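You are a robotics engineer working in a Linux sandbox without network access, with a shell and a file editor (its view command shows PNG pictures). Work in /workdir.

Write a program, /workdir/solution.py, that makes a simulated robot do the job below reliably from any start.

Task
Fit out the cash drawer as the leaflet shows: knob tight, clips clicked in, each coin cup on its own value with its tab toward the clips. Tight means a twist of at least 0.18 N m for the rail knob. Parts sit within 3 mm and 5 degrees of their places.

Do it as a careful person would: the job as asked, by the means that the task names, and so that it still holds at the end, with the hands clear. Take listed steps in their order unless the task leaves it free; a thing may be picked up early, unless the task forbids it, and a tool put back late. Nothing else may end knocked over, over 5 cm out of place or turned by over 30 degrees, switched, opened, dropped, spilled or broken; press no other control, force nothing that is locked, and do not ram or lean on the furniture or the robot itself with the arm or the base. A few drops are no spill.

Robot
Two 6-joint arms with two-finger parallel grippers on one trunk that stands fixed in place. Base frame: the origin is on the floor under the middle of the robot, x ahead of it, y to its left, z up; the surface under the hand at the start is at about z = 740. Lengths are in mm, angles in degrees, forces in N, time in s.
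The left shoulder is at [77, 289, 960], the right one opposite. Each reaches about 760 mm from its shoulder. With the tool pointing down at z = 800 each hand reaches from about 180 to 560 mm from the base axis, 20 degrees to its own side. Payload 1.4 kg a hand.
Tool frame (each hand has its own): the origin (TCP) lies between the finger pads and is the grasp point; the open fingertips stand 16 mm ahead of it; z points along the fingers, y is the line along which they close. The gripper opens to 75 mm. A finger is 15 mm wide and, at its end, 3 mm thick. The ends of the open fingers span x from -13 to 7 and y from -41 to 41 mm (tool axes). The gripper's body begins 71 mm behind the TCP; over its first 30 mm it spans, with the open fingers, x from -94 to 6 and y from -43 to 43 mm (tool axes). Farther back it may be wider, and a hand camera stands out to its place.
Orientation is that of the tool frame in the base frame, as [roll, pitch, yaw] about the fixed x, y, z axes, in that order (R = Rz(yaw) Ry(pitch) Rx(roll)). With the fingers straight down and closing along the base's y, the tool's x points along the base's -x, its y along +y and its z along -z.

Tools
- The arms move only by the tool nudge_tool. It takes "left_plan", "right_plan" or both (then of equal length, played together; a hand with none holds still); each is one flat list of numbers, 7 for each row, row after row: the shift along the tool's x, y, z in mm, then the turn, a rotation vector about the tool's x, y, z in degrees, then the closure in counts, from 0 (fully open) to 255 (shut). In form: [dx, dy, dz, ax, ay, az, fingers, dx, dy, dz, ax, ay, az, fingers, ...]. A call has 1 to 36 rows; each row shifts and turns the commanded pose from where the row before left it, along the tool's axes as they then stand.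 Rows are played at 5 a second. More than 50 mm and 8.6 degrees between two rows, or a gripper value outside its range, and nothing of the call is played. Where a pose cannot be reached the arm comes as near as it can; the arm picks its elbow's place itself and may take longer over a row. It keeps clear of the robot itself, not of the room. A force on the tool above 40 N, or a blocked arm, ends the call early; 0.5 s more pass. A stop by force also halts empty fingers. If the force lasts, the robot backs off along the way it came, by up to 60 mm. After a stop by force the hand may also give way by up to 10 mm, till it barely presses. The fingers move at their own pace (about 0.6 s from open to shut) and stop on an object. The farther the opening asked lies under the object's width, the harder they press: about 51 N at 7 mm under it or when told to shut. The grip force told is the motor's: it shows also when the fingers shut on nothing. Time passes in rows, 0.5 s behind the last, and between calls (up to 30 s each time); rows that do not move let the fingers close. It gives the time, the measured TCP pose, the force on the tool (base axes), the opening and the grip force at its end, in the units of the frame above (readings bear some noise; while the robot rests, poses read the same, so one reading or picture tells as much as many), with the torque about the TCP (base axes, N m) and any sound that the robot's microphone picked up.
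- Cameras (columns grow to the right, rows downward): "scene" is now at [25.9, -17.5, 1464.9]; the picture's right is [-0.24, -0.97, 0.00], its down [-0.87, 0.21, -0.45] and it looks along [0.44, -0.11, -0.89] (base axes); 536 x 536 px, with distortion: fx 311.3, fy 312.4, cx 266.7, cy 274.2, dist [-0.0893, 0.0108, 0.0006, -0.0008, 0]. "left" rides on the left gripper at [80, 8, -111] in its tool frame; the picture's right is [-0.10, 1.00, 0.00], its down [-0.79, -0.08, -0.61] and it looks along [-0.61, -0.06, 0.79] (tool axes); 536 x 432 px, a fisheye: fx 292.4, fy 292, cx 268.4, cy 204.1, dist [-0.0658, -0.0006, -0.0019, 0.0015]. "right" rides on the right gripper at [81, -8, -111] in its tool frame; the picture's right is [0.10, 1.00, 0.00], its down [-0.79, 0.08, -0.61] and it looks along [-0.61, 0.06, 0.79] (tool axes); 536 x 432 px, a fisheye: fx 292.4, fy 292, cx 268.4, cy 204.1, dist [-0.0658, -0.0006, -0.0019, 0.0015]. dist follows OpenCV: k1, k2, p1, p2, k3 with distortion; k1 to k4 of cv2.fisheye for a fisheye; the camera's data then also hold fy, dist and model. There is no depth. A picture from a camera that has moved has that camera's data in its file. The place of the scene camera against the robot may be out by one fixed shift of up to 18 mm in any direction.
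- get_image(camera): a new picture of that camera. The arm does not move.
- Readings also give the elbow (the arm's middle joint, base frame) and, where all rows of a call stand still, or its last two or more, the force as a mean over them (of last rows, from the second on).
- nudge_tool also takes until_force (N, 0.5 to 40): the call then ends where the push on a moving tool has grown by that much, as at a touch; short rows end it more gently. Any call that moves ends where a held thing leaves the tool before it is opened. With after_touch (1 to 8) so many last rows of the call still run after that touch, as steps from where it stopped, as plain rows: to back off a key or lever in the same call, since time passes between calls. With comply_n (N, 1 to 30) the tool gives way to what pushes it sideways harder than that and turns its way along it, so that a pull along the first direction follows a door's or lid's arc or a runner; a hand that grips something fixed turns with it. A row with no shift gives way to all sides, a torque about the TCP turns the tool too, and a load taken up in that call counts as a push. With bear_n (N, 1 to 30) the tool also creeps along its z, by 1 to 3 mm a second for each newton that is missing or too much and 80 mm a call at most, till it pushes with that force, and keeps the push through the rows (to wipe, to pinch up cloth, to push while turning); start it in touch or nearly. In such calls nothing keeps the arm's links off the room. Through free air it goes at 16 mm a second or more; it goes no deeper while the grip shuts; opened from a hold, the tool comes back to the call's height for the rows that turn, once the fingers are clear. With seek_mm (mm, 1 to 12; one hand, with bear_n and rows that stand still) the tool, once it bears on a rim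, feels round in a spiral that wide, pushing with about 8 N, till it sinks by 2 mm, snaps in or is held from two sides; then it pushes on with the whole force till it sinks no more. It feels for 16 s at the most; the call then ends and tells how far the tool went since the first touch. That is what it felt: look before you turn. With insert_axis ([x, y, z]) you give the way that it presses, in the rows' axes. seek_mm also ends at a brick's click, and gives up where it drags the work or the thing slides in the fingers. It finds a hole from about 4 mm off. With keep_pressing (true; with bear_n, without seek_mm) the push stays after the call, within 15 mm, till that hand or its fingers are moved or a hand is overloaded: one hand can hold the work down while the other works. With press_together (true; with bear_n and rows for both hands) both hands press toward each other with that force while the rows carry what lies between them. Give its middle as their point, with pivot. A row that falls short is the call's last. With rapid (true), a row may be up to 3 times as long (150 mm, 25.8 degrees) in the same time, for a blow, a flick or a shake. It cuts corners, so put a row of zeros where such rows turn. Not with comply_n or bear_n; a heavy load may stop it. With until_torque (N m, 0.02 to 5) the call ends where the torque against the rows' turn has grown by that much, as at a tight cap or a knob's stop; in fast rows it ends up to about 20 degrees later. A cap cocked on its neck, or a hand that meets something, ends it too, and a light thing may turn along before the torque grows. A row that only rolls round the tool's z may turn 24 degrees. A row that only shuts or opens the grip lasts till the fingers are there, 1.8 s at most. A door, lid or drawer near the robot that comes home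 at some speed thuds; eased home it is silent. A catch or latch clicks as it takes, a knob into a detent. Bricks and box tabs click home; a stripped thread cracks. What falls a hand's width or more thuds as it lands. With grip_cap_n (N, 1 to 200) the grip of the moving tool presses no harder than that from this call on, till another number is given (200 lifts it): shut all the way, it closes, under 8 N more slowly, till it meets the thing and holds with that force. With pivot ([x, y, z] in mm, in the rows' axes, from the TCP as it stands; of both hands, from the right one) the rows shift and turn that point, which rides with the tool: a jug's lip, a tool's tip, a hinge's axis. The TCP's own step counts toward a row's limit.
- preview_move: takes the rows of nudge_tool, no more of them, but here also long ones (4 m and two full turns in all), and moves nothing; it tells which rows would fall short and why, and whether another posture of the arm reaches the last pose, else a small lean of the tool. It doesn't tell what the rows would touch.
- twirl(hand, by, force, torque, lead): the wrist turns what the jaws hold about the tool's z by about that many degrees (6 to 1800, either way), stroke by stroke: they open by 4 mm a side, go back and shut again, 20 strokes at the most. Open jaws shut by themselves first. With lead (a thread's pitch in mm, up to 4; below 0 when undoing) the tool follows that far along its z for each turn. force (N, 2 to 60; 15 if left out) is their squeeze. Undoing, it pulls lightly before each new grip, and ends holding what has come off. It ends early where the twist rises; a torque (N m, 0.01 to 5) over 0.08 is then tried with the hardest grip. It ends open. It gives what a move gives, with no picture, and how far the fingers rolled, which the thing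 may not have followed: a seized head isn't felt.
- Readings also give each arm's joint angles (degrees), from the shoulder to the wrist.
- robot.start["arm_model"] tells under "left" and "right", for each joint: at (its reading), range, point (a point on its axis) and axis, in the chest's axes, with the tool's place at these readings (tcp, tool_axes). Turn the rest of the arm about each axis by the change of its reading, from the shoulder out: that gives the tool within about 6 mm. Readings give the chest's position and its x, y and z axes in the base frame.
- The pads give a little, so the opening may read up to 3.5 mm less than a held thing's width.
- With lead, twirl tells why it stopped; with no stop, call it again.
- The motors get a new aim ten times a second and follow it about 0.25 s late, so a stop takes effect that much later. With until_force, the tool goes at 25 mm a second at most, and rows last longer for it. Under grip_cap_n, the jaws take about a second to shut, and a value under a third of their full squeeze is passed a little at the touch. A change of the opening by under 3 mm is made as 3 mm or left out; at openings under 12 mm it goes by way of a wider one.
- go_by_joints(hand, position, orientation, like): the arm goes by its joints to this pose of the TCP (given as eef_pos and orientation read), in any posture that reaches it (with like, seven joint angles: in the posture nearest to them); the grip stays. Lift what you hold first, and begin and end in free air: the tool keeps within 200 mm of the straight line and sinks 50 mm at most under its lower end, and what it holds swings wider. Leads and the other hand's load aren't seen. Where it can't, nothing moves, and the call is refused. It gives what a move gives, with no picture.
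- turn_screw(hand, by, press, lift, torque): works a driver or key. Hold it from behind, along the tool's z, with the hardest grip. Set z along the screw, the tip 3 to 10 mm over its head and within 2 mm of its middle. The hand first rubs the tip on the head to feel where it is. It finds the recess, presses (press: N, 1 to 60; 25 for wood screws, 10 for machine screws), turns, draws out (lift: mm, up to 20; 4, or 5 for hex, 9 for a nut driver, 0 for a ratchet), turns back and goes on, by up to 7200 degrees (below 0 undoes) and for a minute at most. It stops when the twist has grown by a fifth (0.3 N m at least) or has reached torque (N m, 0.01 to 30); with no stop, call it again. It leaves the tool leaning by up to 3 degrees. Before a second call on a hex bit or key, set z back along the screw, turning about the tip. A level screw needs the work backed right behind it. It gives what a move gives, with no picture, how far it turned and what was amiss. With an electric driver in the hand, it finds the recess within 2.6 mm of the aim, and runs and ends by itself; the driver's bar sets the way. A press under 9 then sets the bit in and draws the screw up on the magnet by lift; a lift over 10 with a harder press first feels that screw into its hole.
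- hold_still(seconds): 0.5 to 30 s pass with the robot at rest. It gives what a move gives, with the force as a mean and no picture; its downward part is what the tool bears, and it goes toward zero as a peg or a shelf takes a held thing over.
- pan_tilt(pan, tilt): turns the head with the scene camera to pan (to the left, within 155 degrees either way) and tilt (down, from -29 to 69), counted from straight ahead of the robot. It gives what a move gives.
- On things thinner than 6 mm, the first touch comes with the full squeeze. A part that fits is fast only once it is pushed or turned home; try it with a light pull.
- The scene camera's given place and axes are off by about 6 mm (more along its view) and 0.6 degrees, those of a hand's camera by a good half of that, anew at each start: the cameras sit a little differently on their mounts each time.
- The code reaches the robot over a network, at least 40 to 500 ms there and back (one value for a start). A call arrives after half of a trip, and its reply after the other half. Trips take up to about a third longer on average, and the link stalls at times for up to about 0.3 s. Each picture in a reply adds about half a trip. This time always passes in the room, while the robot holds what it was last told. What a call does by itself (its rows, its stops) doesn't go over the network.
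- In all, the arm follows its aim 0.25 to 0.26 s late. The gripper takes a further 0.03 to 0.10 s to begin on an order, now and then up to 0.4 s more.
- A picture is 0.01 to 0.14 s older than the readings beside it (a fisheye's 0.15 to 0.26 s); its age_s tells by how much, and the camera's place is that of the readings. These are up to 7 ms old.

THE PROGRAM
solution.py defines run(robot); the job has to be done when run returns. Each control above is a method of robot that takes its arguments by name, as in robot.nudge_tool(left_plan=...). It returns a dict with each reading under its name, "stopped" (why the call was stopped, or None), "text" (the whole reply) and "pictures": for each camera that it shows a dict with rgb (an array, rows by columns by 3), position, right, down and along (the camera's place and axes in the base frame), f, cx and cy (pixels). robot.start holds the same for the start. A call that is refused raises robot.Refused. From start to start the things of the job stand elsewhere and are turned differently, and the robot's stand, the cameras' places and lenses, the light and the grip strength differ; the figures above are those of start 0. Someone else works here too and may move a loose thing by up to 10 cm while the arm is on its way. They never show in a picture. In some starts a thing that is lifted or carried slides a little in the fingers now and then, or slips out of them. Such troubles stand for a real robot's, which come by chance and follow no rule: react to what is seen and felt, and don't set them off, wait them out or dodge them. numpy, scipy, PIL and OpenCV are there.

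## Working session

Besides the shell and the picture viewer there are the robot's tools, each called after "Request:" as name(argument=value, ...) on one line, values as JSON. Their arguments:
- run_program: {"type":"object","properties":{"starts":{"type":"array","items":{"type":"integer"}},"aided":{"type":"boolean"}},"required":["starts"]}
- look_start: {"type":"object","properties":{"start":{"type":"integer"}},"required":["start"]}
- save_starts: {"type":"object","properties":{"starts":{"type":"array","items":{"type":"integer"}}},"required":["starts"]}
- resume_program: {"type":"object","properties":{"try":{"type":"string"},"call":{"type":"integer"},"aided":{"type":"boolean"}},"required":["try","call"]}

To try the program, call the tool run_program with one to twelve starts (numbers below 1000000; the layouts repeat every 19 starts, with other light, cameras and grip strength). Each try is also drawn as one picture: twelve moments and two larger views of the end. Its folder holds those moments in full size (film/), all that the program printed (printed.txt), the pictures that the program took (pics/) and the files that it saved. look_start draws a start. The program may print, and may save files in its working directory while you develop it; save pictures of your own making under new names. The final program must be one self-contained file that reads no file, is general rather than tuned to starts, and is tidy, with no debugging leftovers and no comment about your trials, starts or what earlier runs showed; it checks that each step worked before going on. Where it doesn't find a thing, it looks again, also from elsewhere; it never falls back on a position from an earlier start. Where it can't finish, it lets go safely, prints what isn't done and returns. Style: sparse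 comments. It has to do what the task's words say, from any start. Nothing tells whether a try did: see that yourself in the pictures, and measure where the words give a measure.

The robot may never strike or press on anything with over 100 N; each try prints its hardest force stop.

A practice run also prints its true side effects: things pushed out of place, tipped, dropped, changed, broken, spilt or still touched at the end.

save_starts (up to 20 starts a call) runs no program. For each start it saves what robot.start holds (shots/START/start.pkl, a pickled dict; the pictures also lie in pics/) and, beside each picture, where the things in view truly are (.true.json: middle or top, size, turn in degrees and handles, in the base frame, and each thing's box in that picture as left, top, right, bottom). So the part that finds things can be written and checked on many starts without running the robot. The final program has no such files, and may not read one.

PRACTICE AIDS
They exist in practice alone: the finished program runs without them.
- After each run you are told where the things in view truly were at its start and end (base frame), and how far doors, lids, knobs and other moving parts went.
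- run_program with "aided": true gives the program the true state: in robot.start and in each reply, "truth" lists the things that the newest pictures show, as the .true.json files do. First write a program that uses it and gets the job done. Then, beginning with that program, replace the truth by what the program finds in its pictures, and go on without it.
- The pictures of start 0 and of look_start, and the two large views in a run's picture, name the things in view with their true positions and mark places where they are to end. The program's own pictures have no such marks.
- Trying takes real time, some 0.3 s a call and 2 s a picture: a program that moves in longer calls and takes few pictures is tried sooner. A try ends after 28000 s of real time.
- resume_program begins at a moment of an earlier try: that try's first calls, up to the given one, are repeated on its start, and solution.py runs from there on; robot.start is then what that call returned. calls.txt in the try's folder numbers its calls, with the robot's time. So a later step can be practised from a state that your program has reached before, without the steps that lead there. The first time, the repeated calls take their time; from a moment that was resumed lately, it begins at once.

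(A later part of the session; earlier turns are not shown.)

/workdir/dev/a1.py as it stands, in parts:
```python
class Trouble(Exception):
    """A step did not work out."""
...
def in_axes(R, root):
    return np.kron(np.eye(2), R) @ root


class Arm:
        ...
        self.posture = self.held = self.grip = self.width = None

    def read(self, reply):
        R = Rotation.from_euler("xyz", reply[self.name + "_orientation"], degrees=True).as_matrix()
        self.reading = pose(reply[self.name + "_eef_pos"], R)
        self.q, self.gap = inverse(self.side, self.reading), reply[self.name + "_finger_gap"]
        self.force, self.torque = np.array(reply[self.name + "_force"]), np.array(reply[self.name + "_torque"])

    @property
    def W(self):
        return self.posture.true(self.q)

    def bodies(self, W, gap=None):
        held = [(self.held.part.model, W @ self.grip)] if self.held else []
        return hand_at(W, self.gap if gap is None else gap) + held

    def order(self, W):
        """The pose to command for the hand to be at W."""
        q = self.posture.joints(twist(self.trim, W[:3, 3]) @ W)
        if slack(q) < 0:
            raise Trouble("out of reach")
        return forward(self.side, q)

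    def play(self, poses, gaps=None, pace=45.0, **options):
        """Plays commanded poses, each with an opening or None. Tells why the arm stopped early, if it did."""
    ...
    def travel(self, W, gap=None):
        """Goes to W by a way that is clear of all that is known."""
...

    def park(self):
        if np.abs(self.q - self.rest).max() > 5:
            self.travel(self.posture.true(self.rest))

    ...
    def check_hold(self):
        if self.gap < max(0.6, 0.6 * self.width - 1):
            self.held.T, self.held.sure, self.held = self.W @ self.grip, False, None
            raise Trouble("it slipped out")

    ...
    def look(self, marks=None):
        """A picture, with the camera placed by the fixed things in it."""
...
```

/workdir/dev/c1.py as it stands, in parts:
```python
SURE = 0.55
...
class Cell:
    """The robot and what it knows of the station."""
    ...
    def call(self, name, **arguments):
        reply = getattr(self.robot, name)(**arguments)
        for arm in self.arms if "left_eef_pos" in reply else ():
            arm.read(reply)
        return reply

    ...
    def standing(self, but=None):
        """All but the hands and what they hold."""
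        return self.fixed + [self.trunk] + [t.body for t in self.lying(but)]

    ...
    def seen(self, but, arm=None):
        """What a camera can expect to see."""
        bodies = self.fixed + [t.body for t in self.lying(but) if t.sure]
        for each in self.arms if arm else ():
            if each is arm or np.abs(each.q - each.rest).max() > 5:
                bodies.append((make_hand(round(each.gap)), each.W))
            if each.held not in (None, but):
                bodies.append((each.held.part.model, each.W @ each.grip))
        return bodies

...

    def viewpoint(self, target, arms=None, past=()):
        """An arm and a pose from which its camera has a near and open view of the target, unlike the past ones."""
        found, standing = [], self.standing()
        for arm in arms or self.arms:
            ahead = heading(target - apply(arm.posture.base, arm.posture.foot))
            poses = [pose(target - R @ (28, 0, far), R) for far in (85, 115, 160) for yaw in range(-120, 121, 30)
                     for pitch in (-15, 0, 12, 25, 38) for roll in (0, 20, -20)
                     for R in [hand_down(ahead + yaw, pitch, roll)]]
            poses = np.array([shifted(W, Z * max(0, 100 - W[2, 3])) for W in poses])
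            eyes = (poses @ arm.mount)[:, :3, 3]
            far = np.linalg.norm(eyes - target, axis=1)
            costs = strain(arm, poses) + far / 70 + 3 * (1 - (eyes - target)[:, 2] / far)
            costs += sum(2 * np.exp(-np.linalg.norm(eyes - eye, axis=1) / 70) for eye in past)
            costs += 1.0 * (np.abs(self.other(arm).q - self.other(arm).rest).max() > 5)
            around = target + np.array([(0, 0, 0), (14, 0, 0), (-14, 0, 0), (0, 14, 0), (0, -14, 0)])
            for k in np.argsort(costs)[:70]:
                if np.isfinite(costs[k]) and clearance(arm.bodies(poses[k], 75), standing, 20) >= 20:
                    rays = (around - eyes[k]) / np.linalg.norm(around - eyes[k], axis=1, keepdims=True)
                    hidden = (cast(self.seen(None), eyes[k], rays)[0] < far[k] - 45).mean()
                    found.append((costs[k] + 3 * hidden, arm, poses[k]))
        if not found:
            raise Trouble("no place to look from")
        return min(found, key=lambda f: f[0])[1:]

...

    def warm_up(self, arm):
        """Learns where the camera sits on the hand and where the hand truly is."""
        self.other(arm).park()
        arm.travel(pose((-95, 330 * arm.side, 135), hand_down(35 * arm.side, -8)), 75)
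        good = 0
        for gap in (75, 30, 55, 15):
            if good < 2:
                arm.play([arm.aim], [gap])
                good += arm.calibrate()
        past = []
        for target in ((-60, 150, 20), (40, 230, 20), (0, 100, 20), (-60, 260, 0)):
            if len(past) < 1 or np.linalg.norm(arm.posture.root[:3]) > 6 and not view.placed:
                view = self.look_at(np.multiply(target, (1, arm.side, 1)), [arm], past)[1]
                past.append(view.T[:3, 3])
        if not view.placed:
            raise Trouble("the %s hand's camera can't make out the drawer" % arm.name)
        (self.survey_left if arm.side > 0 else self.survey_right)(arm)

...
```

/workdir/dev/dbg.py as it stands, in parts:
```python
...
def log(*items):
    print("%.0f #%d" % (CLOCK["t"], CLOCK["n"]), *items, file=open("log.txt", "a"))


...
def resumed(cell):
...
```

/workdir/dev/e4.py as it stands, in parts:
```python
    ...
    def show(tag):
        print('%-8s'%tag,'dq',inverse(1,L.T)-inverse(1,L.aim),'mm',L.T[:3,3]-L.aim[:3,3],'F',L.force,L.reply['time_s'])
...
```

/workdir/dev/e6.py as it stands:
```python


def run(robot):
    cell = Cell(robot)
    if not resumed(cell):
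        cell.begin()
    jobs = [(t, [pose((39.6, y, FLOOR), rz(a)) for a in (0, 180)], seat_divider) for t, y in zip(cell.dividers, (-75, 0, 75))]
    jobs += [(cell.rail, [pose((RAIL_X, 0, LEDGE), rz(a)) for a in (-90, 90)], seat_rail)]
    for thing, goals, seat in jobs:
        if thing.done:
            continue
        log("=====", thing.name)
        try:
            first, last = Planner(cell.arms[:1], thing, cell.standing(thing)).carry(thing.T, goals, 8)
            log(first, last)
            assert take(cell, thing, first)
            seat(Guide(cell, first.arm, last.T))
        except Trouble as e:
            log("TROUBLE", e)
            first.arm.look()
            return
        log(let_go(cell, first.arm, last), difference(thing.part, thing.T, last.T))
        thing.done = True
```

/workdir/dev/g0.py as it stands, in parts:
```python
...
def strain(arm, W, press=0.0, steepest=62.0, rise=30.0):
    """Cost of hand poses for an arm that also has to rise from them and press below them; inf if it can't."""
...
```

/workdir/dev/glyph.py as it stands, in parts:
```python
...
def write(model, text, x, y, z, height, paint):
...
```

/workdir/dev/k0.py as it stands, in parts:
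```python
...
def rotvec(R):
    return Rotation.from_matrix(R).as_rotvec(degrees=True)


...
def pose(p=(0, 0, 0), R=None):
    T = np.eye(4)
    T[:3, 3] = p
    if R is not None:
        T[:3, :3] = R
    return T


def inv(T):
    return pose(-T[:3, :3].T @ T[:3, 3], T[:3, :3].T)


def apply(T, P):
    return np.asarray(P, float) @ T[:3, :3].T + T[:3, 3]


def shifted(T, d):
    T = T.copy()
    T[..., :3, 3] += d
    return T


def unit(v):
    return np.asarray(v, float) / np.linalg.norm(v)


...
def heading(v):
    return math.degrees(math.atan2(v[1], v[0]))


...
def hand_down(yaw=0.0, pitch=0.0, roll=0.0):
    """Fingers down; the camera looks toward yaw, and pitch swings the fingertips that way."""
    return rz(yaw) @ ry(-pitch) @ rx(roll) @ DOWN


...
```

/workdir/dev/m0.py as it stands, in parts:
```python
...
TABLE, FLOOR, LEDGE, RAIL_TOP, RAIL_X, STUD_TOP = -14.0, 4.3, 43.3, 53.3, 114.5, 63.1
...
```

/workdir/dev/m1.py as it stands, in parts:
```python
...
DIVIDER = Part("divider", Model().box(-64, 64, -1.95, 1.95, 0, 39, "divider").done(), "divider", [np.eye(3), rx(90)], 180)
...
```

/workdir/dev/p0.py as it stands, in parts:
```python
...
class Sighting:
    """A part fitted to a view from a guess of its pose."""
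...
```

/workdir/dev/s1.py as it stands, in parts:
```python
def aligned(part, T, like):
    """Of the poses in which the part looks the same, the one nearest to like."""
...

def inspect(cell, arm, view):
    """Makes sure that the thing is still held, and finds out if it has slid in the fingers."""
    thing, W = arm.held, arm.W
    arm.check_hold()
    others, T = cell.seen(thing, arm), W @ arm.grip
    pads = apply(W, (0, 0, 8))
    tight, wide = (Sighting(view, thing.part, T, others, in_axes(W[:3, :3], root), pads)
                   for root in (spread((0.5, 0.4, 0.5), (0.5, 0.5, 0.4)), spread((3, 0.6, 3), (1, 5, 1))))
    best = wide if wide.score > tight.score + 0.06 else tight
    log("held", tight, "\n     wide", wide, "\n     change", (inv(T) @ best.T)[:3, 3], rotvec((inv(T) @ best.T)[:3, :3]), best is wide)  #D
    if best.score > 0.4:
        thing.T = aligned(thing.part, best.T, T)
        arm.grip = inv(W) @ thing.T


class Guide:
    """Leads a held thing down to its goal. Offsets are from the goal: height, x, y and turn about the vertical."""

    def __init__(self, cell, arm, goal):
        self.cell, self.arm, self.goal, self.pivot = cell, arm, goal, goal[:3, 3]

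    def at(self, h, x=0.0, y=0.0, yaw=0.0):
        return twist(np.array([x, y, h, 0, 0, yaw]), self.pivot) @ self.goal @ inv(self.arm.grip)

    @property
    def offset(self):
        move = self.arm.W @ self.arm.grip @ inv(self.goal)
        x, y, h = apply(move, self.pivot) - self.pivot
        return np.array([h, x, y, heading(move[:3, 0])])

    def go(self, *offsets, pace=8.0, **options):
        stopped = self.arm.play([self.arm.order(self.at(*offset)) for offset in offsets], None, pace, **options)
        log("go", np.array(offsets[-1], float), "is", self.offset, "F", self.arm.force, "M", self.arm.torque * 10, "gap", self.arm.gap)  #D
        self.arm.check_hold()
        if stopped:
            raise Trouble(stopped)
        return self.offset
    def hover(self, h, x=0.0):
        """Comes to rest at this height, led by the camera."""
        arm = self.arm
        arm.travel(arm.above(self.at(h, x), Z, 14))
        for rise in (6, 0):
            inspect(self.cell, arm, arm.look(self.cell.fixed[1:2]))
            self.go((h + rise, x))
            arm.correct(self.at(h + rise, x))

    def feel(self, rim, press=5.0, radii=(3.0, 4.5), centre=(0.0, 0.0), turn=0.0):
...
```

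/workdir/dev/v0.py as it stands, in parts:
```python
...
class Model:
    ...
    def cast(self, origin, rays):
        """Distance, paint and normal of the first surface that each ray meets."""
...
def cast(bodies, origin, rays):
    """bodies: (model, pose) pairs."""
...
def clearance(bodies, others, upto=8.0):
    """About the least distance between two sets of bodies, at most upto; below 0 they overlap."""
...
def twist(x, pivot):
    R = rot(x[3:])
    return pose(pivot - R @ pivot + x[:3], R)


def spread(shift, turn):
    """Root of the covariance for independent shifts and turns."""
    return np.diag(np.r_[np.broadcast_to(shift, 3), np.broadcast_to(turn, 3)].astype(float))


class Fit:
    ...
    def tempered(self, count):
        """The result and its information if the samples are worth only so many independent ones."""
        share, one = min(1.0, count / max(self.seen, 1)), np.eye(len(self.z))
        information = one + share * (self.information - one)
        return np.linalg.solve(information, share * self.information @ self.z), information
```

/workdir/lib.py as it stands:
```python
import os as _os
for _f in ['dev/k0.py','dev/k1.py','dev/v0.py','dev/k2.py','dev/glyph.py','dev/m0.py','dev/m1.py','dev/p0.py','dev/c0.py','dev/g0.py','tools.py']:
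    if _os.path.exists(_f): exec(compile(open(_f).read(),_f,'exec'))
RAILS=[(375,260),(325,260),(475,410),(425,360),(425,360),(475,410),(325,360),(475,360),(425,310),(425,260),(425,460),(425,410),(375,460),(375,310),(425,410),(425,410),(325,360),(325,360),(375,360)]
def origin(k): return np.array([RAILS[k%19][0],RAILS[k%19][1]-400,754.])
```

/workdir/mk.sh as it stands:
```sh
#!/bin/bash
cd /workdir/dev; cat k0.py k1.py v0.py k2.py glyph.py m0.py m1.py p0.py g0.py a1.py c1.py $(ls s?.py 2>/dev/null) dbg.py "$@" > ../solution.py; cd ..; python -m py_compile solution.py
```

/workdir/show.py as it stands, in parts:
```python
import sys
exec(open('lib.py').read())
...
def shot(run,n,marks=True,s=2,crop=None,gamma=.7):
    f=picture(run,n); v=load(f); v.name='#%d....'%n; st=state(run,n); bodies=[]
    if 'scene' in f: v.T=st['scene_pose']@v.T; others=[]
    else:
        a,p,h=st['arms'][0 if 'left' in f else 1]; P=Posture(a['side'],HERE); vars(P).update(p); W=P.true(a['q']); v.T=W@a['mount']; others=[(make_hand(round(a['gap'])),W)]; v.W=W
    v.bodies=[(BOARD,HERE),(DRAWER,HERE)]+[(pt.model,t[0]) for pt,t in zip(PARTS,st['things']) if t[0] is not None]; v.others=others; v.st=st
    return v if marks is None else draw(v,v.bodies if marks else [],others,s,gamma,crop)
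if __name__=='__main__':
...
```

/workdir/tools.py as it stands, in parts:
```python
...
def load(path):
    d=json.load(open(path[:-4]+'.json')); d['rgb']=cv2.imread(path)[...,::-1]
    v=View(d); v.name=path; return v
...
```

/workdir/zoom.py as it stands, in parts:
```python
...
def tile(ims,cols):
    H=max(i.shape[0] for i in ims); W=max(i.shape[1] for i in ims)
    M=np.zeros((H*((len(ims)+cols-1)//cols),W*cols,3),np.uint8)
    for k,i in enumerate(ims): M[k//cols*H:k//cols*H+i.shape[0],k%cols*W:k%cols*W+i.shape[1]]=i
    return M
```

View /workdir/v/a.png

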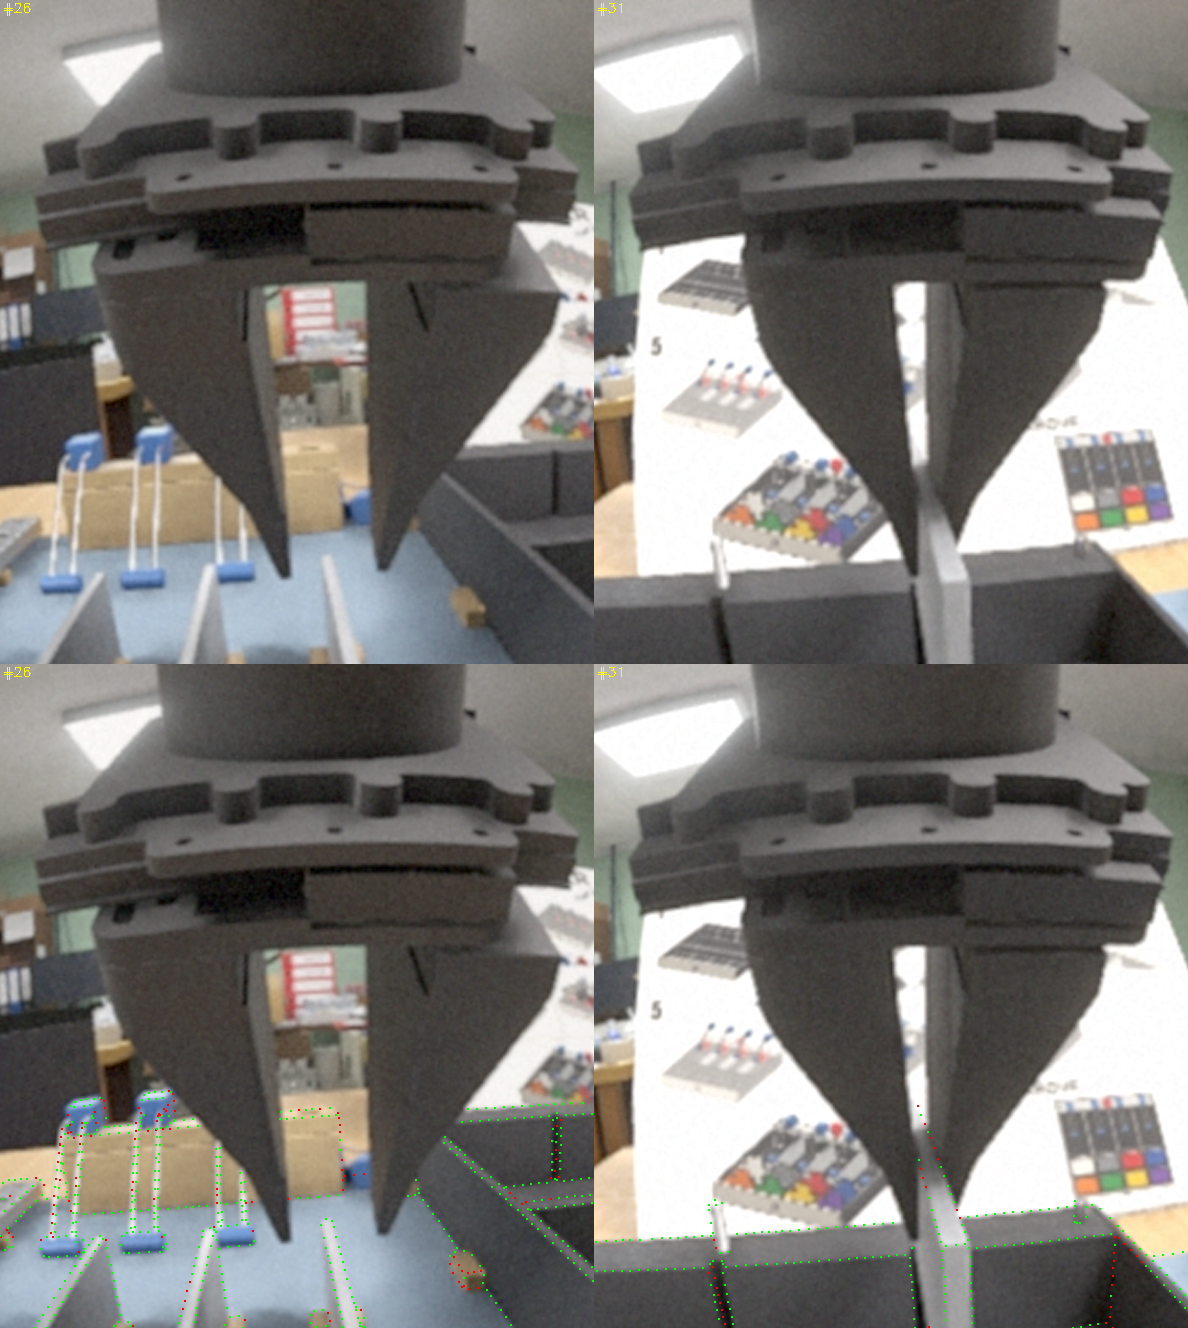

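```bash
cd /workdir; cat > sub.py <<'E'
def sub(f,a,b,n=1):
    f='/workdir/dev/'+f; s=open(f).read(); assert s.count(a)>=1,(f,a); open(f,'w').write(s.replace(a,b,n))
def between(f,a,b,new):
    """replace from the start of a up to (not including) b; b=None means end of file"""
    f='/workdir/dev/'+f; s=open(f).read(); i=s.index(a); j=len(s) if b is None else s.index(b,i+len(a)); open(f,'w').write(s[:i]+new+s[j:])
E
python - <<'E'
from sub import *
between('c1.py',"    def viewpoint(","    def warm_up(",'''    def viewpoint(self, target, arms=None, past=(), side=Z):
        """An arm and a pose from which its camera has a near and open view of the target, unlike the past ones."""
        found = []
        for arm in arms or self.arms:
            other = self.other(arm)
            ahead, busy = heading(target - apply(arm.posture.base, arm.posture.foot)), other.held is not None
            poses = [pose(target - R @ (28, 0, far), R) for far in ((130, 170, 220) if busy else (85, 115, 160))
                     for yaw in range(-120, 121, 30) for pitch in (-15, 0, 12, 25, 38) for roll in (0, 20, -20, 35, -35)
                     for R in [hand_down(ahead + yaw, pitch, roll)]]
            poses = np.array([shifted(W, Z * max(0, 100 - W[2, 3])) for W in poses])
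            eyes = (poses @ arm.mount)[:, :3, 3]
            far = np.linalg.norm(eyes - target, axis=1)
            costs = strain(arm, poses) + far / 70 + (5 if busy else 3) * (1 - (eyes - target) @ side / far)
            costs += sum(2 * np.exp(-np.linalg.norm(eyes - eye, axis=1) / 70) for eye in past) + 1.0 * (not other.parked)
            around = target + np.array([(0, 0, 0), (14, 0, 0), (-14, 0, 0), (0, 14, 0), (0, -14, 0)])
            for k in np.argsort(costs)[:120 if busy else 70]:
                hand = arm.bodies(poses[k], 75)
                if np.isfinite(costs[k]) and clearance(hand, self.standing(), 20) >= 20 and (
                        not busy or clearance(hand, other.bodies(other.W), 50) >= 50):
                    rays = (around - eyes[k]) / np.linalg.norm(around - eyes[k], axis=1, keepdims=True)
                    hidden = cast(self.seen(other.held, arm if busy else None), eyes[k], rays)[0] < far[k] - (20 if busy else 45)
                    found.append((costs[k] + 3 * hidden.mean(), arm, poses[k]))
        if not found:
            raise Trouble("no place to look from")
        return min(found, key=lambda f: f[0])[1:]

    def look_at(self, target, arms=None, past=(), marks=None, side=Z):
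        arm, W = self.viewpoint(np.array(target, float), arms, past, side)
        if not self.other(arm).held:
            self.other(arm).park()
        arm.travel(W, 75)
        return arm, arm.look(marks)

''')
sub('c1.py',"if each is arm or np.abs(each.q - each.rest).max() > 5:","if each is arm or not each.parked:")
sub('a1.py',"""    def park(self):
        if np.abs(self.q - self.rest).max() > 5:
""","""    @property
    def parked(self):
        return np.abs(self.q - self.rest).max() < 5

    def park(self):
        if not self.parked:
""")
between('s1.py',"def inspect(","class Guide",'''def inspect(cell, arm, view):
    """Makes sure that the thing is still held, and finds out if it has slid in the fingers."""
    thing, W = arm.held, arm.W
    arm.check_hold()
    others, T, pads = cell.seen(thing, arm), W @ arm.grip, apply(W, (0, 0, 8))
    root = in_axes(W[:3, :3], spread((0.5, 0.4, 0.5), (0.5, 0.5, 0.4)))
    tight = Sighting(view, thing.part, T, others, root, pads)
    best = twist(root @ tight.fit.tempered(15)[0], pads) @ T if tight.score > 0.4 else T
    log("held", tight, "change", (inv(T) @ best)[:3, 3], rotvec((inv(T) @ best)[:3, :3]))  #D
    if thing.part is not DIVIDER:
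        wide = Sighting(view, thing.part, T, others, in_axes(W[:3, :3], spread((3, 0.6, 3), (1, 5, 1))), pads)
        if wide.score > max(0.45, tight.score + 0.08):
            best = wide.T
            log("SLID", wide, "change", (inv(T) @ best)[:3, 3], rotvec((inv(T) @ best)[:3, :3]))  #D
    thing.T = aligned(thing.part, best, T)
    arm.grip = inv(W) @ thing.T


def inspect_from_side(cell, arm):
    """The other hand's camera sees what the own one, which looks along the pads, can't."""
    thing, W, other = arm.held, arm.W, cell.other(arm)
    thing.T = T = W @ arm.grip
    side = unit(W[:3, 1] * np.sign(W[1, 1] * other.side) + 0.6 * Z)
    view = cell.look_at(thing.centre, [other], (), cell.fixed[1:2], side)[1]
    arm.check_hold()
    for size in (1, 2.5):
        root = in_axes(W[:3, :3], spread((3 * size, 0.5, 3 * size), (0.4, 4 * size, 0.4)))
        sighting = Sighting(view, thing.part, T, cell.seen(thing, other), root, apply(W, (0, 0, 8)))
        log("side", sighting, "change", (inv(T) @ sighting.T)[:3, 3], rotvec((inv(T) @ sighting.T)[:3, :3]))  #D
        if sighting.score > SURE:
            thing.T = aligned(thing.part, sighting.T, T)
            arm.grip = inv(W) @ thing.T
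            return


''')
sub('s1.py',"""        for rise in (6, 0):
            inspect(self.cell, arm, arm.look(self.cell.fixed[1:2]))
""","""        for rise in (6, 0):
            inspect(self.cell, arm, arm.look(self.cell.fixed[1:2]))
            if rise and arm.held.part is DIVIDER:
                inspect_from_side(self.cell, arm)
""")
E
./mk.sh e6.py; echo "011_start3 29" > resume.txt
```

```text
(no output)
```

Request:
run_program(starts=[3], aided=true)

```text
start 3: the program ran to its end; ended at 64 s after 42 calls; force stops 0; side effects: cd divider0 is still touched; picture: runs/012_start3/film.png
truly, at the start (base frame, mm): note divider middle [340.0, 175.0, 774.0], turned -90.0 degrees; note divider middle [340.0, 215.0, 774.0], turned -90.0 degrees; note divider middle [340.0, 255.0, 774.0], turned -90.0 degrees; clip rail middle [425.0, 360.0, 767.0], turned 0.0 degrees; coin cup middle [471.0, -424.0, 780.0], turned 101.0 degrees; coin cup middle [385.0, -275.0, 780.0], turned -90.0 degrees; coin cup middle [567.0, -385.0, 780.0], turned -11.0 degrees; coin cup middle [305.0, -275.0, 780.0], turned -90.0 degrees; coin cup middle [299.0, -487.0, 775.0], turned -178.0 degrees; coin cup middle [547.0, -303.0, 780.0], turned -27.0 degrees; coin cup middle [305.0, -380.0, 780.0], turned -90.0 degrees; coin cup middle [465.0, -275.0, 780.0], turned -90.0 degrees; rail knob middle [388.0, 316.0, 767.0], turned -5.0 degrees; note clip middle [525.0, 304.0, 787.0], turned -90.0 degrees; note clip middle [524.0, 260.0, 787.0], turned -90.0 degrees; note clip middle [525.0, 216.0, 787.0], turned -90.0 degrees
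truly, at the end (base frame, mm): note divider middle [460.0, -116.0, 812.0], turned -90.0 degrees; note divider middle [340.0, 215.0, 774.0], turned -90.0 degrees; note divider middle [340.0, 255.0, 774.0], turned -90.0 degrees; clip rail middle [425.0, 360.0, 767.0], turned 0.0 degrees; coin cup middle [471.0, -424.0, 780.0], turned 101.0 degrees; coin cup middle [385.0, -275.0, 780.0], turned -90.0 degrees; coin cup middle [567.0, -385.0, 780.0], turned -11.0 degrees; coin cup middle [305.0, -275.0, 780.0], turned -90.0 degrees; coin cup middle [299.0, -487.0, 775.0], turned -178.0 degrees; coin cup middle [547.0, -303.0, 780.0], turned -27.0 degrees; coin cup middle [305.0, -380.0, 780.0], turned -90.0 degrees; coin cup middle [465.0, -275.0, 780.0], turned -90.0 degrees; rail knob middle [388.0, 316.0, 767.0], turned -5.0 degrees; note clip middle [525.0, 304.0, 787.0], turned -90.0 degrees; note clip middle [524.0, 260.0, 787.0], turned -90.0 degrees; note clip middle [525.0, 216.0, 787.0], turned -90.0 degrees
```

```bash
cd /workdir; cut -c1-190 runs/012_start3/log.txt | grep -v " home " | tail -17; python show.py 012 33 42 m=1 s=1.4
```

```text
40 #27 approach 13 [ 0.9 -1.9 -0.9 -0.1 -0.5  0.5]
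41 #28 approach 0 [-1.7  0.8 -0.7 -0.1 -0.1  0.2]
43 #30 closed 2.9 3.9
47 #32 look left [ 20.6 -71.3  89. ] fix [-1.1  0.  -1.9 -0.1  0.2  0.2] sup 0.74 516 True
47 #32 held <0.79 sup0.60 n98 col0.94 bl0.14 sh0.89 [ 29.5 -71.2  62.5] r[ 0.4  0.6 -0.3]> change [ 0.  -0.   0.1] [0.1 0.1 0.1]
52 #34 look right [ -47.5 -207.2  241. ] fix [-0.8  0.7  0.9 -0.  -0.9  0. ] sup 0.81 484 True
52 #34 side <0.83 sup0.81 n97 col0.81 bl0.21 sh0.83 [ 28.5 -70.9  62.9] r[ 0.5  0.4 -0.1]> change [-0.9  0.4  0.4] [ 0.2 -0.1  0.2]
54 #35 go [48. -9.] is [49.2 -9.9  1.6 -0.1] F [-2.7  2.7  0.8] M [0.3 0.2 0.1] gap 2.9
54 #36 look left [ 23.2 -72.7  81. ] fix [ 0.   0.4 -0.5 -0.   0.   0.2] sup 0.70 554 True
54 #36 held <0.66 sup0.55 n100 col0.74 bl0.15 sh0.89 [ 30.1 -72.5  53.5] r[ 0.3  0.1 -0.2]> change [0.  0.1 0. ] [ 0.1  0.  -0.1]
55 #37 go [42. -9.] is [41.7 -9.   0.9 -0.3] F [-4.8  5.7  0.1] M [0.3 0.4 0. ] gap 2.9
56 #38 go [36. -9.] is [34.9 -9.9 -1.4 -0.1] F [-3.3  5.5  1.3] M [ 0.6  0.9 -0.5] gap 2.9
57 #39 go [36.   1.5] is [34.2 -4.  -0.9 -0.1] F [-9.7  9.8  0.3] M [-0.7 -0.8  0.7] gap 2.9
60 #40 go [36.   1.5] is [33.8 -3.9 -1.  -0.1] F [-9.8  7.9  1.8] M [-0.5 -0.7  1. ] gap 2.9
64 #41 go [36.   1.5] is [33.3 -4.  -0.4  0. ] F [-6.9  7.7  1.3] M [-0.4 -1.4  0.6] gap 2.9
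64 #41 TROUBLE it does not find the rear slot
64 #42 look left [ 29.2 -75.   66.4] fix [ 1.6  1.2  0.4 -0.  -0.   0.2] sup 0.69 623 TrueTraceback (most recent call last):
  File "/workdir/show.py", line 19, in <module>
    crop=eval(opts.get('crop','None')); ims=[shot(run,n,int(opts.get('m',1)),float(opts.get('s',1.2)),crop,float(opts.get('g',.7))) for n in ns]
                                             ~~~~^^^^^^^^^^^^^^^^^^^^^^^^^^^^^^^^^^^^^^^^^^^^^^^^^^^^^^^^^^^^^^^^^^^^^^^^^^^^^^^^^^
  File "/workdir/show.py", line 11, in shot
    f=picture(run,n); v=load(f); v.name='#%d....'%n; st=state(run,n); bodies=[]
  File "/workdir/show.py", line 9, in picture
    return files[calls.index(n)-len(calls)]
                 ~~~~~~~~~~~^^^
ValueError: 33 is not in list
```

View /workdir/v/a.png

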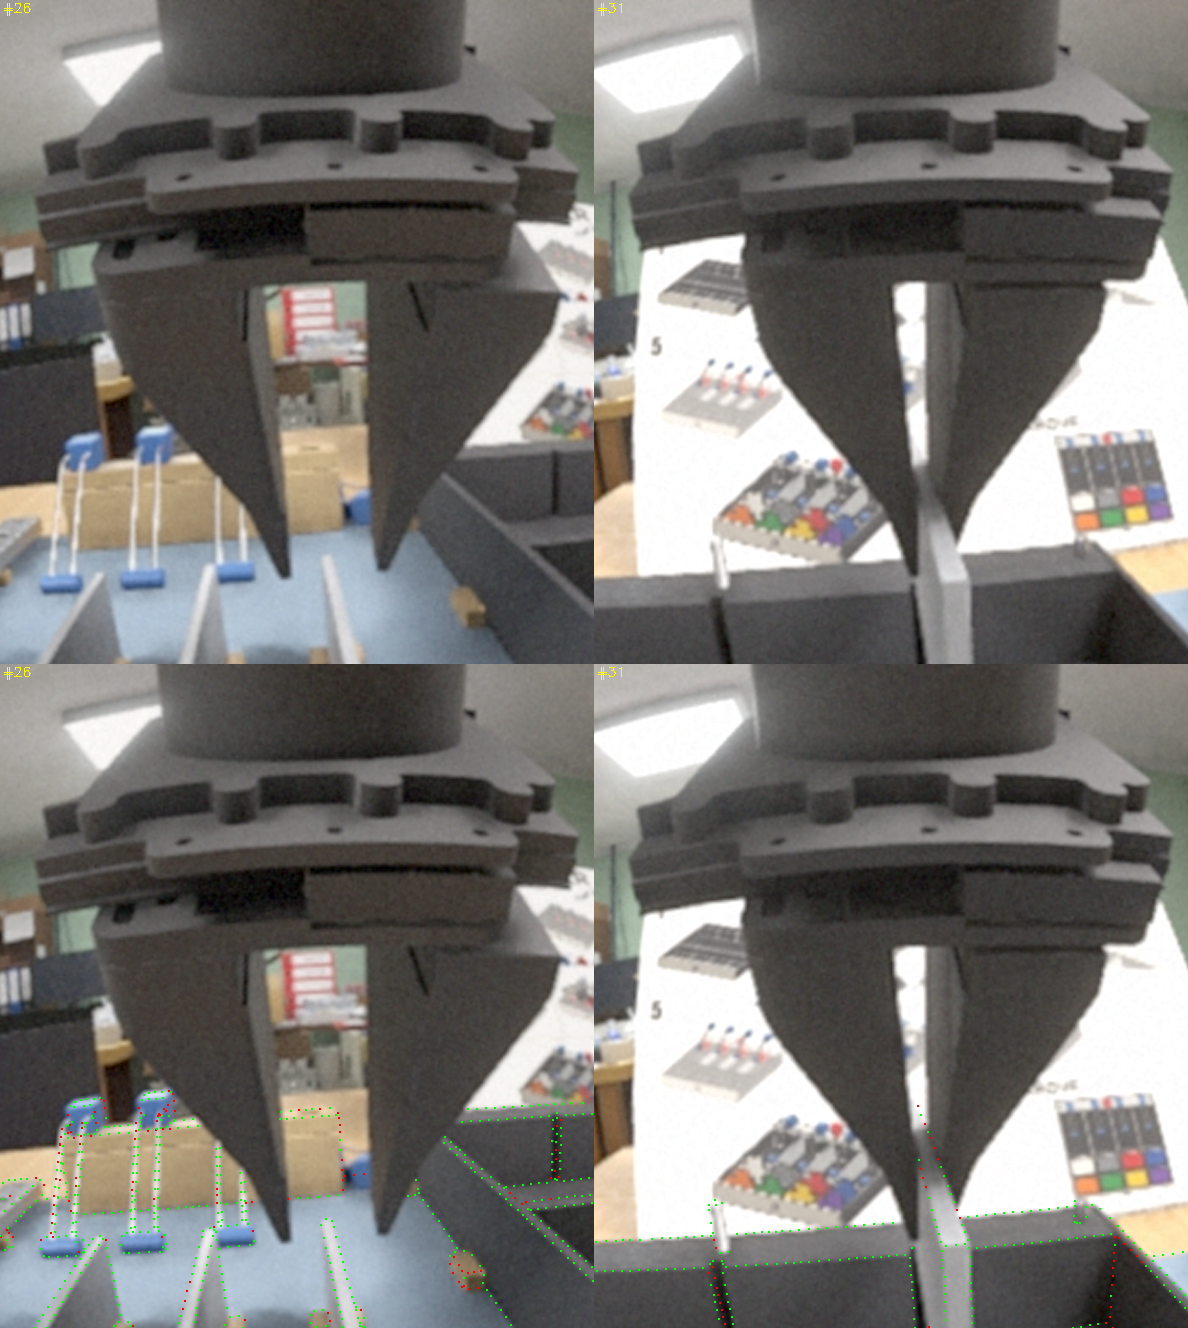

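```bash
cd /workdir; python show.py 012 34 42 m=1 s=1.4 c=1; python - <<'E'
exec(open('/workdir/show.py').read().split("if __name")[0])
a=shot('012_start3',34,0,3,(170,220,400,400)); b=shot('012_start3',42,0,3,(170,220,400,400))
c=shot('012_start3',34,1,3,(170,220,400,400)); d=shot('012_start3',42,1,3,(170,220,400,400))
cv2.imwrite('v/a.png',tile([a,b,c,d],2))
E
```

```text
Traceback (most recent call last):
  File "/workdir/show.py", line 19, in <module>
    crop=eval(opts.get('crop','None')); ims=[shot(run,n,int(opts.get('m',1)),float(opts.get('s',1.2)),crop,float(opts.get('g',.7))) for n in ns]
                                             ~~~~^^^^^^^^^^^^^^^^^^^^^^^^^^^^^^^^^^^^^^^^^^^^^^^^^^^^^^^^^^^^^^^^^^^^^^^^^^^^^^^^^^
  File "/workdir/show.py", line 11, in shot
    f=picture(run,n); v=load(f); v.name='#%d....'%n; st=state(run,n); bodies=[]
                                                        ~~~~~^^^^^^^
  File "/workdir/show.py", line 4, in state
    def state(run,n): return pickle.load(open(f'runs/{run}/state/{n}.pkl','rb'))
                                         ~~~~^^^^^^^^^^^^^^^^^^^^^^^^^^^^^^^^^^
FileNotFoundError: [Errno 2] No such file or directory: 'runs/012_start3/state/42.pkl'
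Traceback (most recent call last):
  File "<stdin>", line 2, in <module>
  File "<string>", line 11, in shot
  File "<string>", line 4, in state
FileNotFoundError: [Errno 2] No such file or directory: 'runs/012_start3/state/42.pkl'
```

View /workdir/v/a.png

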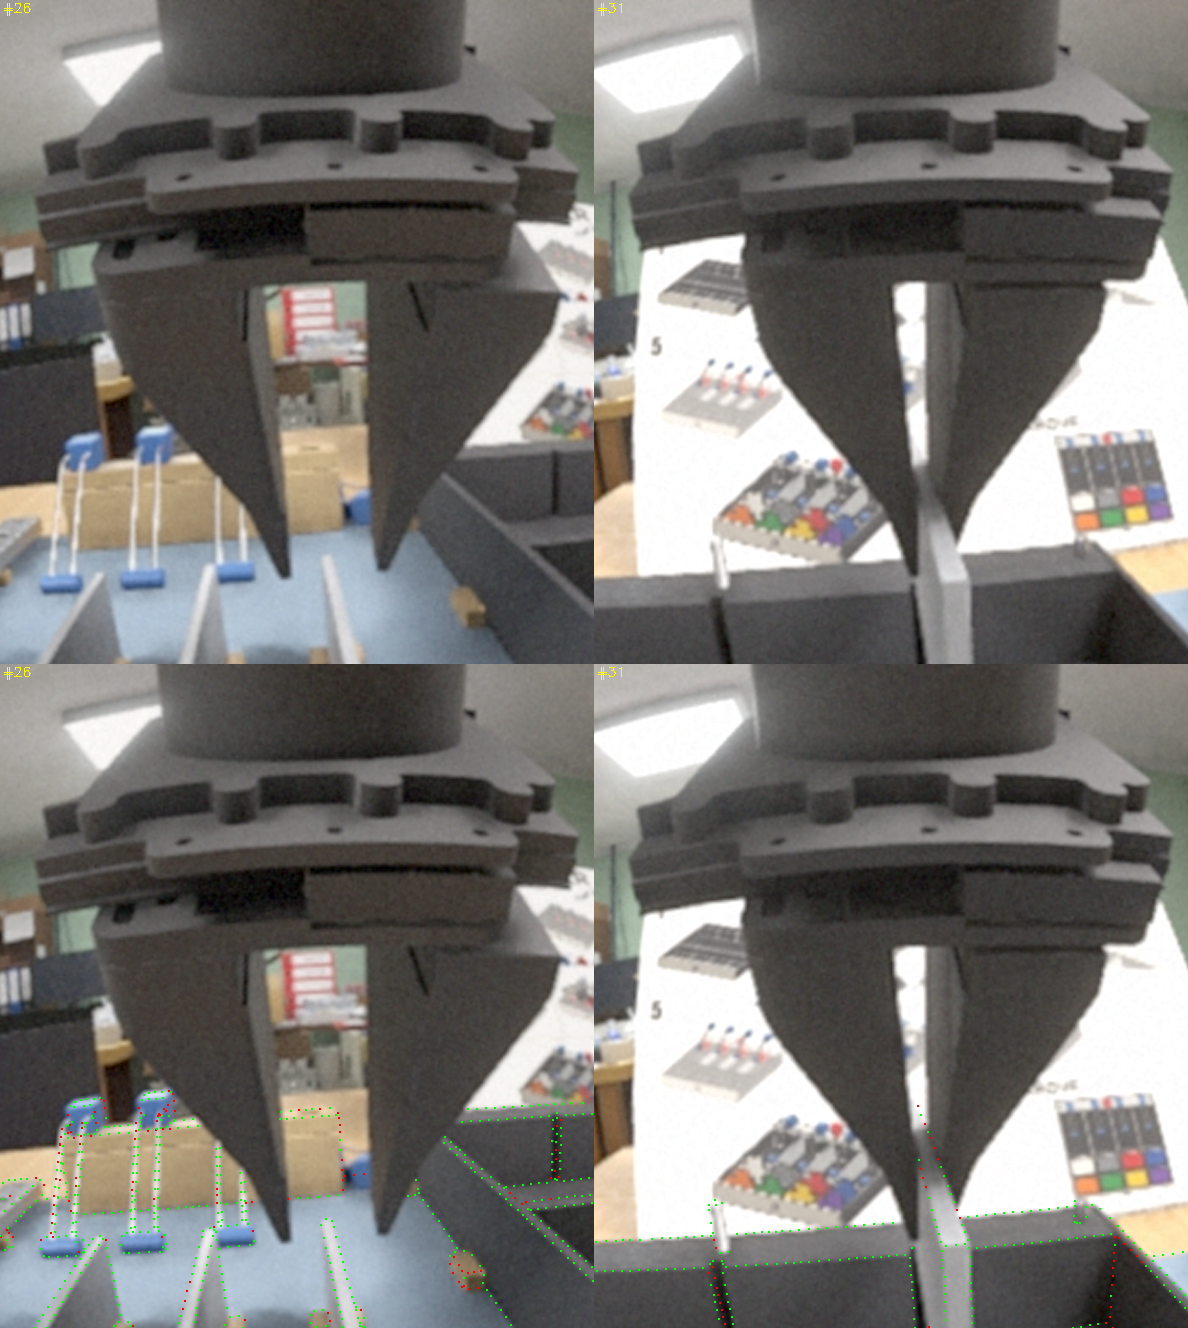

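```bash
cd /workdir; sed -i "s|^def state(run,n): return pickle.load(open(f'runs/{run}/state/{n}.pkl','rb'))|def state(run,n): return pickle.load(open(f'runs/{run}/state/{n if os.path.exists(f\"runs/{run}/state/{n}.pkl\") else n-1}.pkl','rb'))|; s|^import sys|import sys,os|" show.py; sed -i "s|ims=\[shot(run,n,int(opts.get('m',1)),float(opts.get('s',1.2)),crop,float(opts.get('g',.7))) for n in ns\]|ims=[shot(run,n,int(m),float(opts.get('s',1.2)),crop,float(opts.get('g',.7))) for m in opts.get('m','1') for n in ns]|" show.py; rm v/a.png; python show.py 012 34 42 m=01 s=2.6 crop=170,220,400,400; ls v/a.png
```

```text
v/a.png
```

View /workdir/v/a.png

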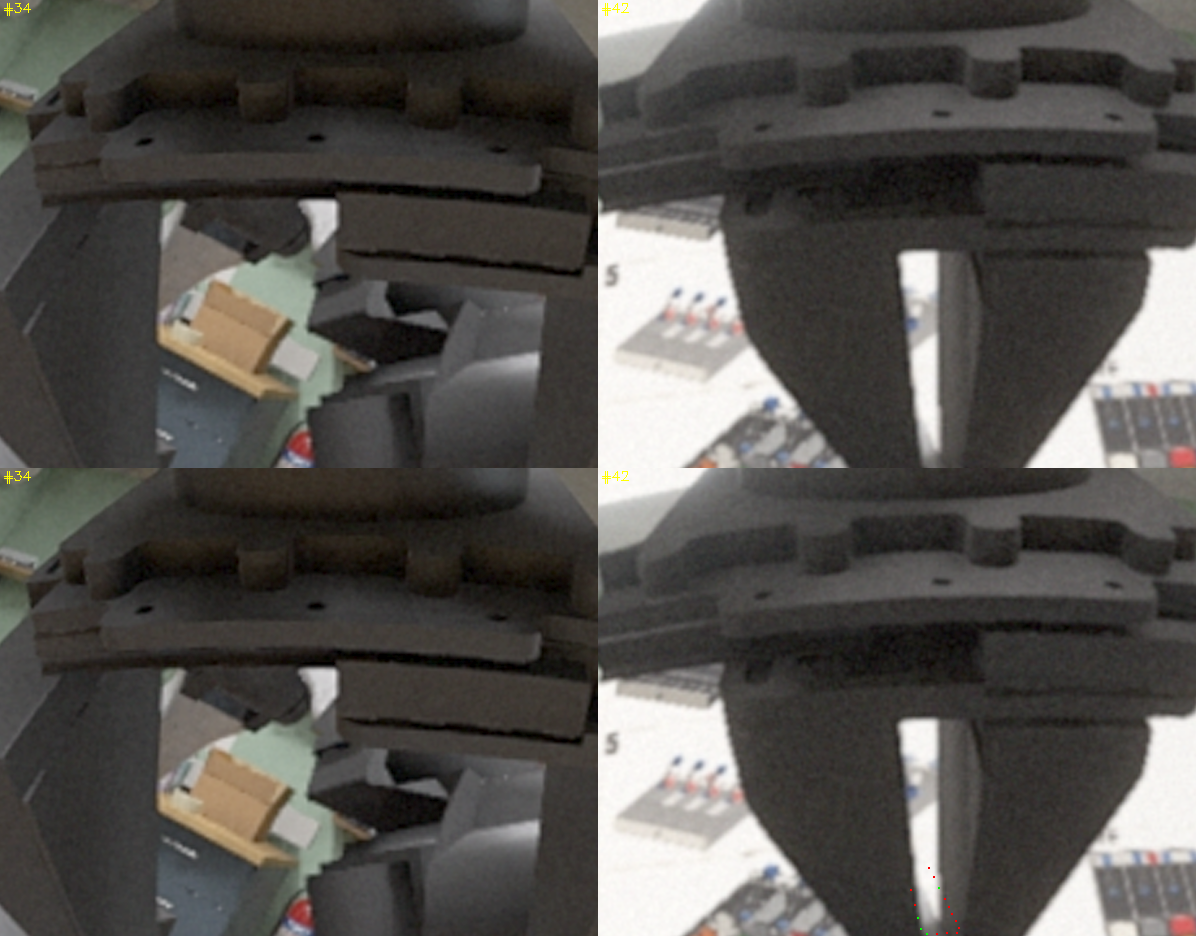

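```bash
cd /workdir; sed -i "s|^    return v if marks is None else|    if crop and v.fisheye: crop=(536-crop[2],432-crop[3],536-crop[0],432-crop[1])\n    return v if marks is None else|" show.py; python show.py 012 34 42 m=01 s=2.6 crop=170,240,400,400; ls v/a.png
```

```text
v/a.png
```

View /workdir/v/a.png

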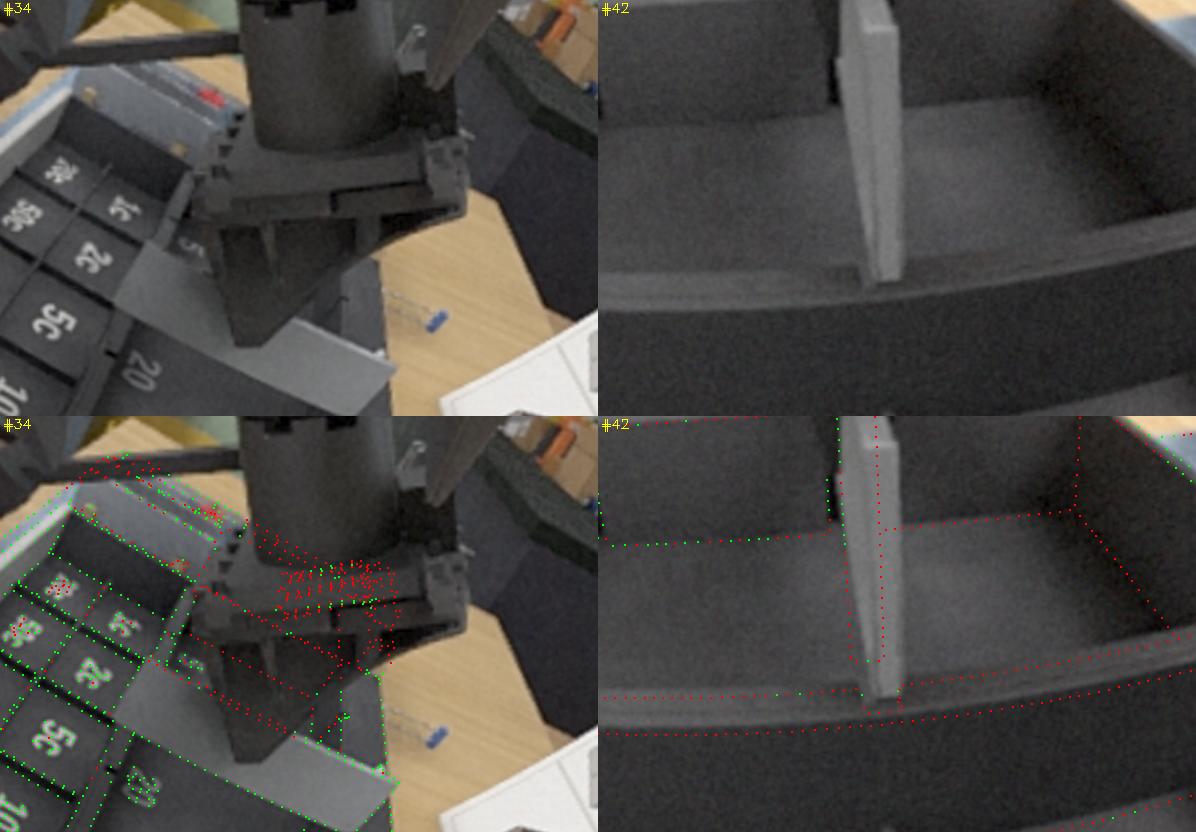

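```bash
cd /workdir; cat > dev/e7.py <<'E'


def run(robot):
    cell = Cell(robot)
    resumed(cell)
    arm = cell.arms[0]
    g = Guide(cell, arm, pose((39.6, -75, FLOOR)))
    def seq(tag, offs):
        out = []
        for o in offs:
            arm.play([arm.order(g.at(*o))]); out.append("%s>%s F%s" % (np.array(o, float), g.offset[:3], arm.force))
        log(tag, "\n  " + "\n  ".join(out))
    seq("free y", [(43, -2, y) for y in (0, 1, 2, 3, 2, 1, 0, -1, -2, -1, 0)])
    seq("free x", [(43, x, 0) for x in (-1, 0, 1, 0, -1, -2, -3, -4, -3, -2)])
    seq("contact", [(43, -2, 12), (35, -2, 12)] + [(35, -2, y) for y in (14, 16, 18, 20, 16, 14, 12, 10, 8)] + [(43, -2, 8), (41, -2.5, 3)])
    way = arm.reading[:3, :3].T @ arm.posture.base[:3, :3].T @ -Z
    r = cell.call("nudge_tool", left_plan=[0, 0, 0, 0, 0, 0, 255] * 3, bear_n=5, seek_mm=5, insert_axis=[float(v) for v in way])
    log(r["text"], g.offset)
E
./mk.sh e7.py; echo "012_start3 37" > resume.txt
```

```text
(no output)
```

Request:
resume_program(try="012_start3", call=37, aided=true)

```text
start 3: the program crashed; ended at 55 s after 0 calls; force stops 0; side effects: cd divider0 is still touched; picture: runs/013_start3/film.png
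truly, at the start (base frame, mm): note divider middle [340.0, 175.0, 774.0], turned -90.0 degrees; note divider middle [340.0, 215.0, 774.0], turned -90.0 degrees; note divider middle [340.0, 255.0, 774.0], turned -90.0 degrees; clip rail middle [425.0, 360.0, 767.0], turned 0.0 degrees; coin cup middle [471.0, -424.0, 780.0], turned 101.0 degrees; coin cup middle [385.0, -275.0, 780.0], turned -90.0 degrees; coin cup middle [567.0, -385.0, 780.0], turned -11.0 degrees; coin cup middle [305.0, -275.0, 780.0], turned -90.0 degrees; coin cup middle [299.0, -487.0, 775.0], turned -178.0 degrees; coin cup middle [547.0, -303.0, 780.0], turned -27.0 degrees; coin cup middle [305.0, -380.0, 780.0], turned -90.0 degrees; coin cup middle [465.0, -275.0, 780.0], turned -90.0 degrees; rail knob middle [388.0, 316.0, 767.0], turned -5.0 degrees; note clip middle [525.0, 304.0, 787.0], turned -90.0 degrees; note clip middle [524.0, 260.0, 787.0], turned -90.0 degrees; note clip middle [525.0, 216.0, 787.0], turned -90.0 degrees
truly, at the end (base frame, mm): note divider middle [456.0, -114.0, 820.0], turned -90.0 degrees; note divider middle [340.0, 215.0, 774.0], turned -90.0 degrees; note divider middle [340.0, 255.0, 774.0], turned -90.0 degrees; clip rail middle [425.0, 360.0, 767.0], turned 0.0 degrees; coin cup middle [471.0, -424.0, 780.0], turned 101.0 degrees; coin cup middle [385.0, -275.0, 780.0], turned -90.0 degrees; coin cup middle [567.0, -385.0, 780.0], turned -11.0 degrees; coin cup middle [305.0, -275.0, 780.0], turned -90.0 degrees; coin cup middle [299.0, -487.0, 775.0], turned -178.0 degrees; coin cup middle [547.0, -303.0, 780.0], turned -27.0 degrees; coin cup middle [305.0, -380.0, 780.0], turned -90.0 degrees; coin cup middle [465.0, -275.0, 780.0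], turned -90.0 degrees; rail knob middle [388.0, 316.0, 767.0], turned -5.0 degrees; note clip middle [525.0, 304.0, 787.0], turned -90.0 degrees; note clip middle [524.0, 260.0, 787.0], turned -90.0 degrees; note clip middle [525.0, 216.0, 787.0], turned -90.0 degrees
Traceback (most recent call last):
  File "solution.py", line 1939, in run
    cell = Cell(robot)
  File "solution.py", line 1527, in __init__
    self.arms = [Arm(self, "left"), Arm(self, "right")]
                 ~~~^^^^^^^^^^^^^^
  File "solution.py", line 1331, in __init__
    self.mount = self.stated_mount = inv(self.reading) @ View(cell.robot.start["pictures"][name]).T
                                                              ~~~~~~~~~~~~~~~~~~~~~~~~~~~~^^^^^^
KeyError: 'left'
```

```bash
cd /workdir; cut -c1-400 runs/013*/log.txt | grep -v "^right\|^chest\|^head"
```

```text
cut: 'runs/013*/log.txt': No such file or directory
```

```bash
cd /workdir; cat >> dev/dbg.py <<'E'


_init = Cell.__init__


def init(cell, robot):
    if robot.start["time_s"] > 0:
        robot.start["pictures"] = pickle.load(open("/workdir/shots/0/start.pkl", "rb"))["pictures"]
    _init(cell, robot)


Cell.__init__ = init
E
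./mk.sh e7.py
```

```text
(no output)
```

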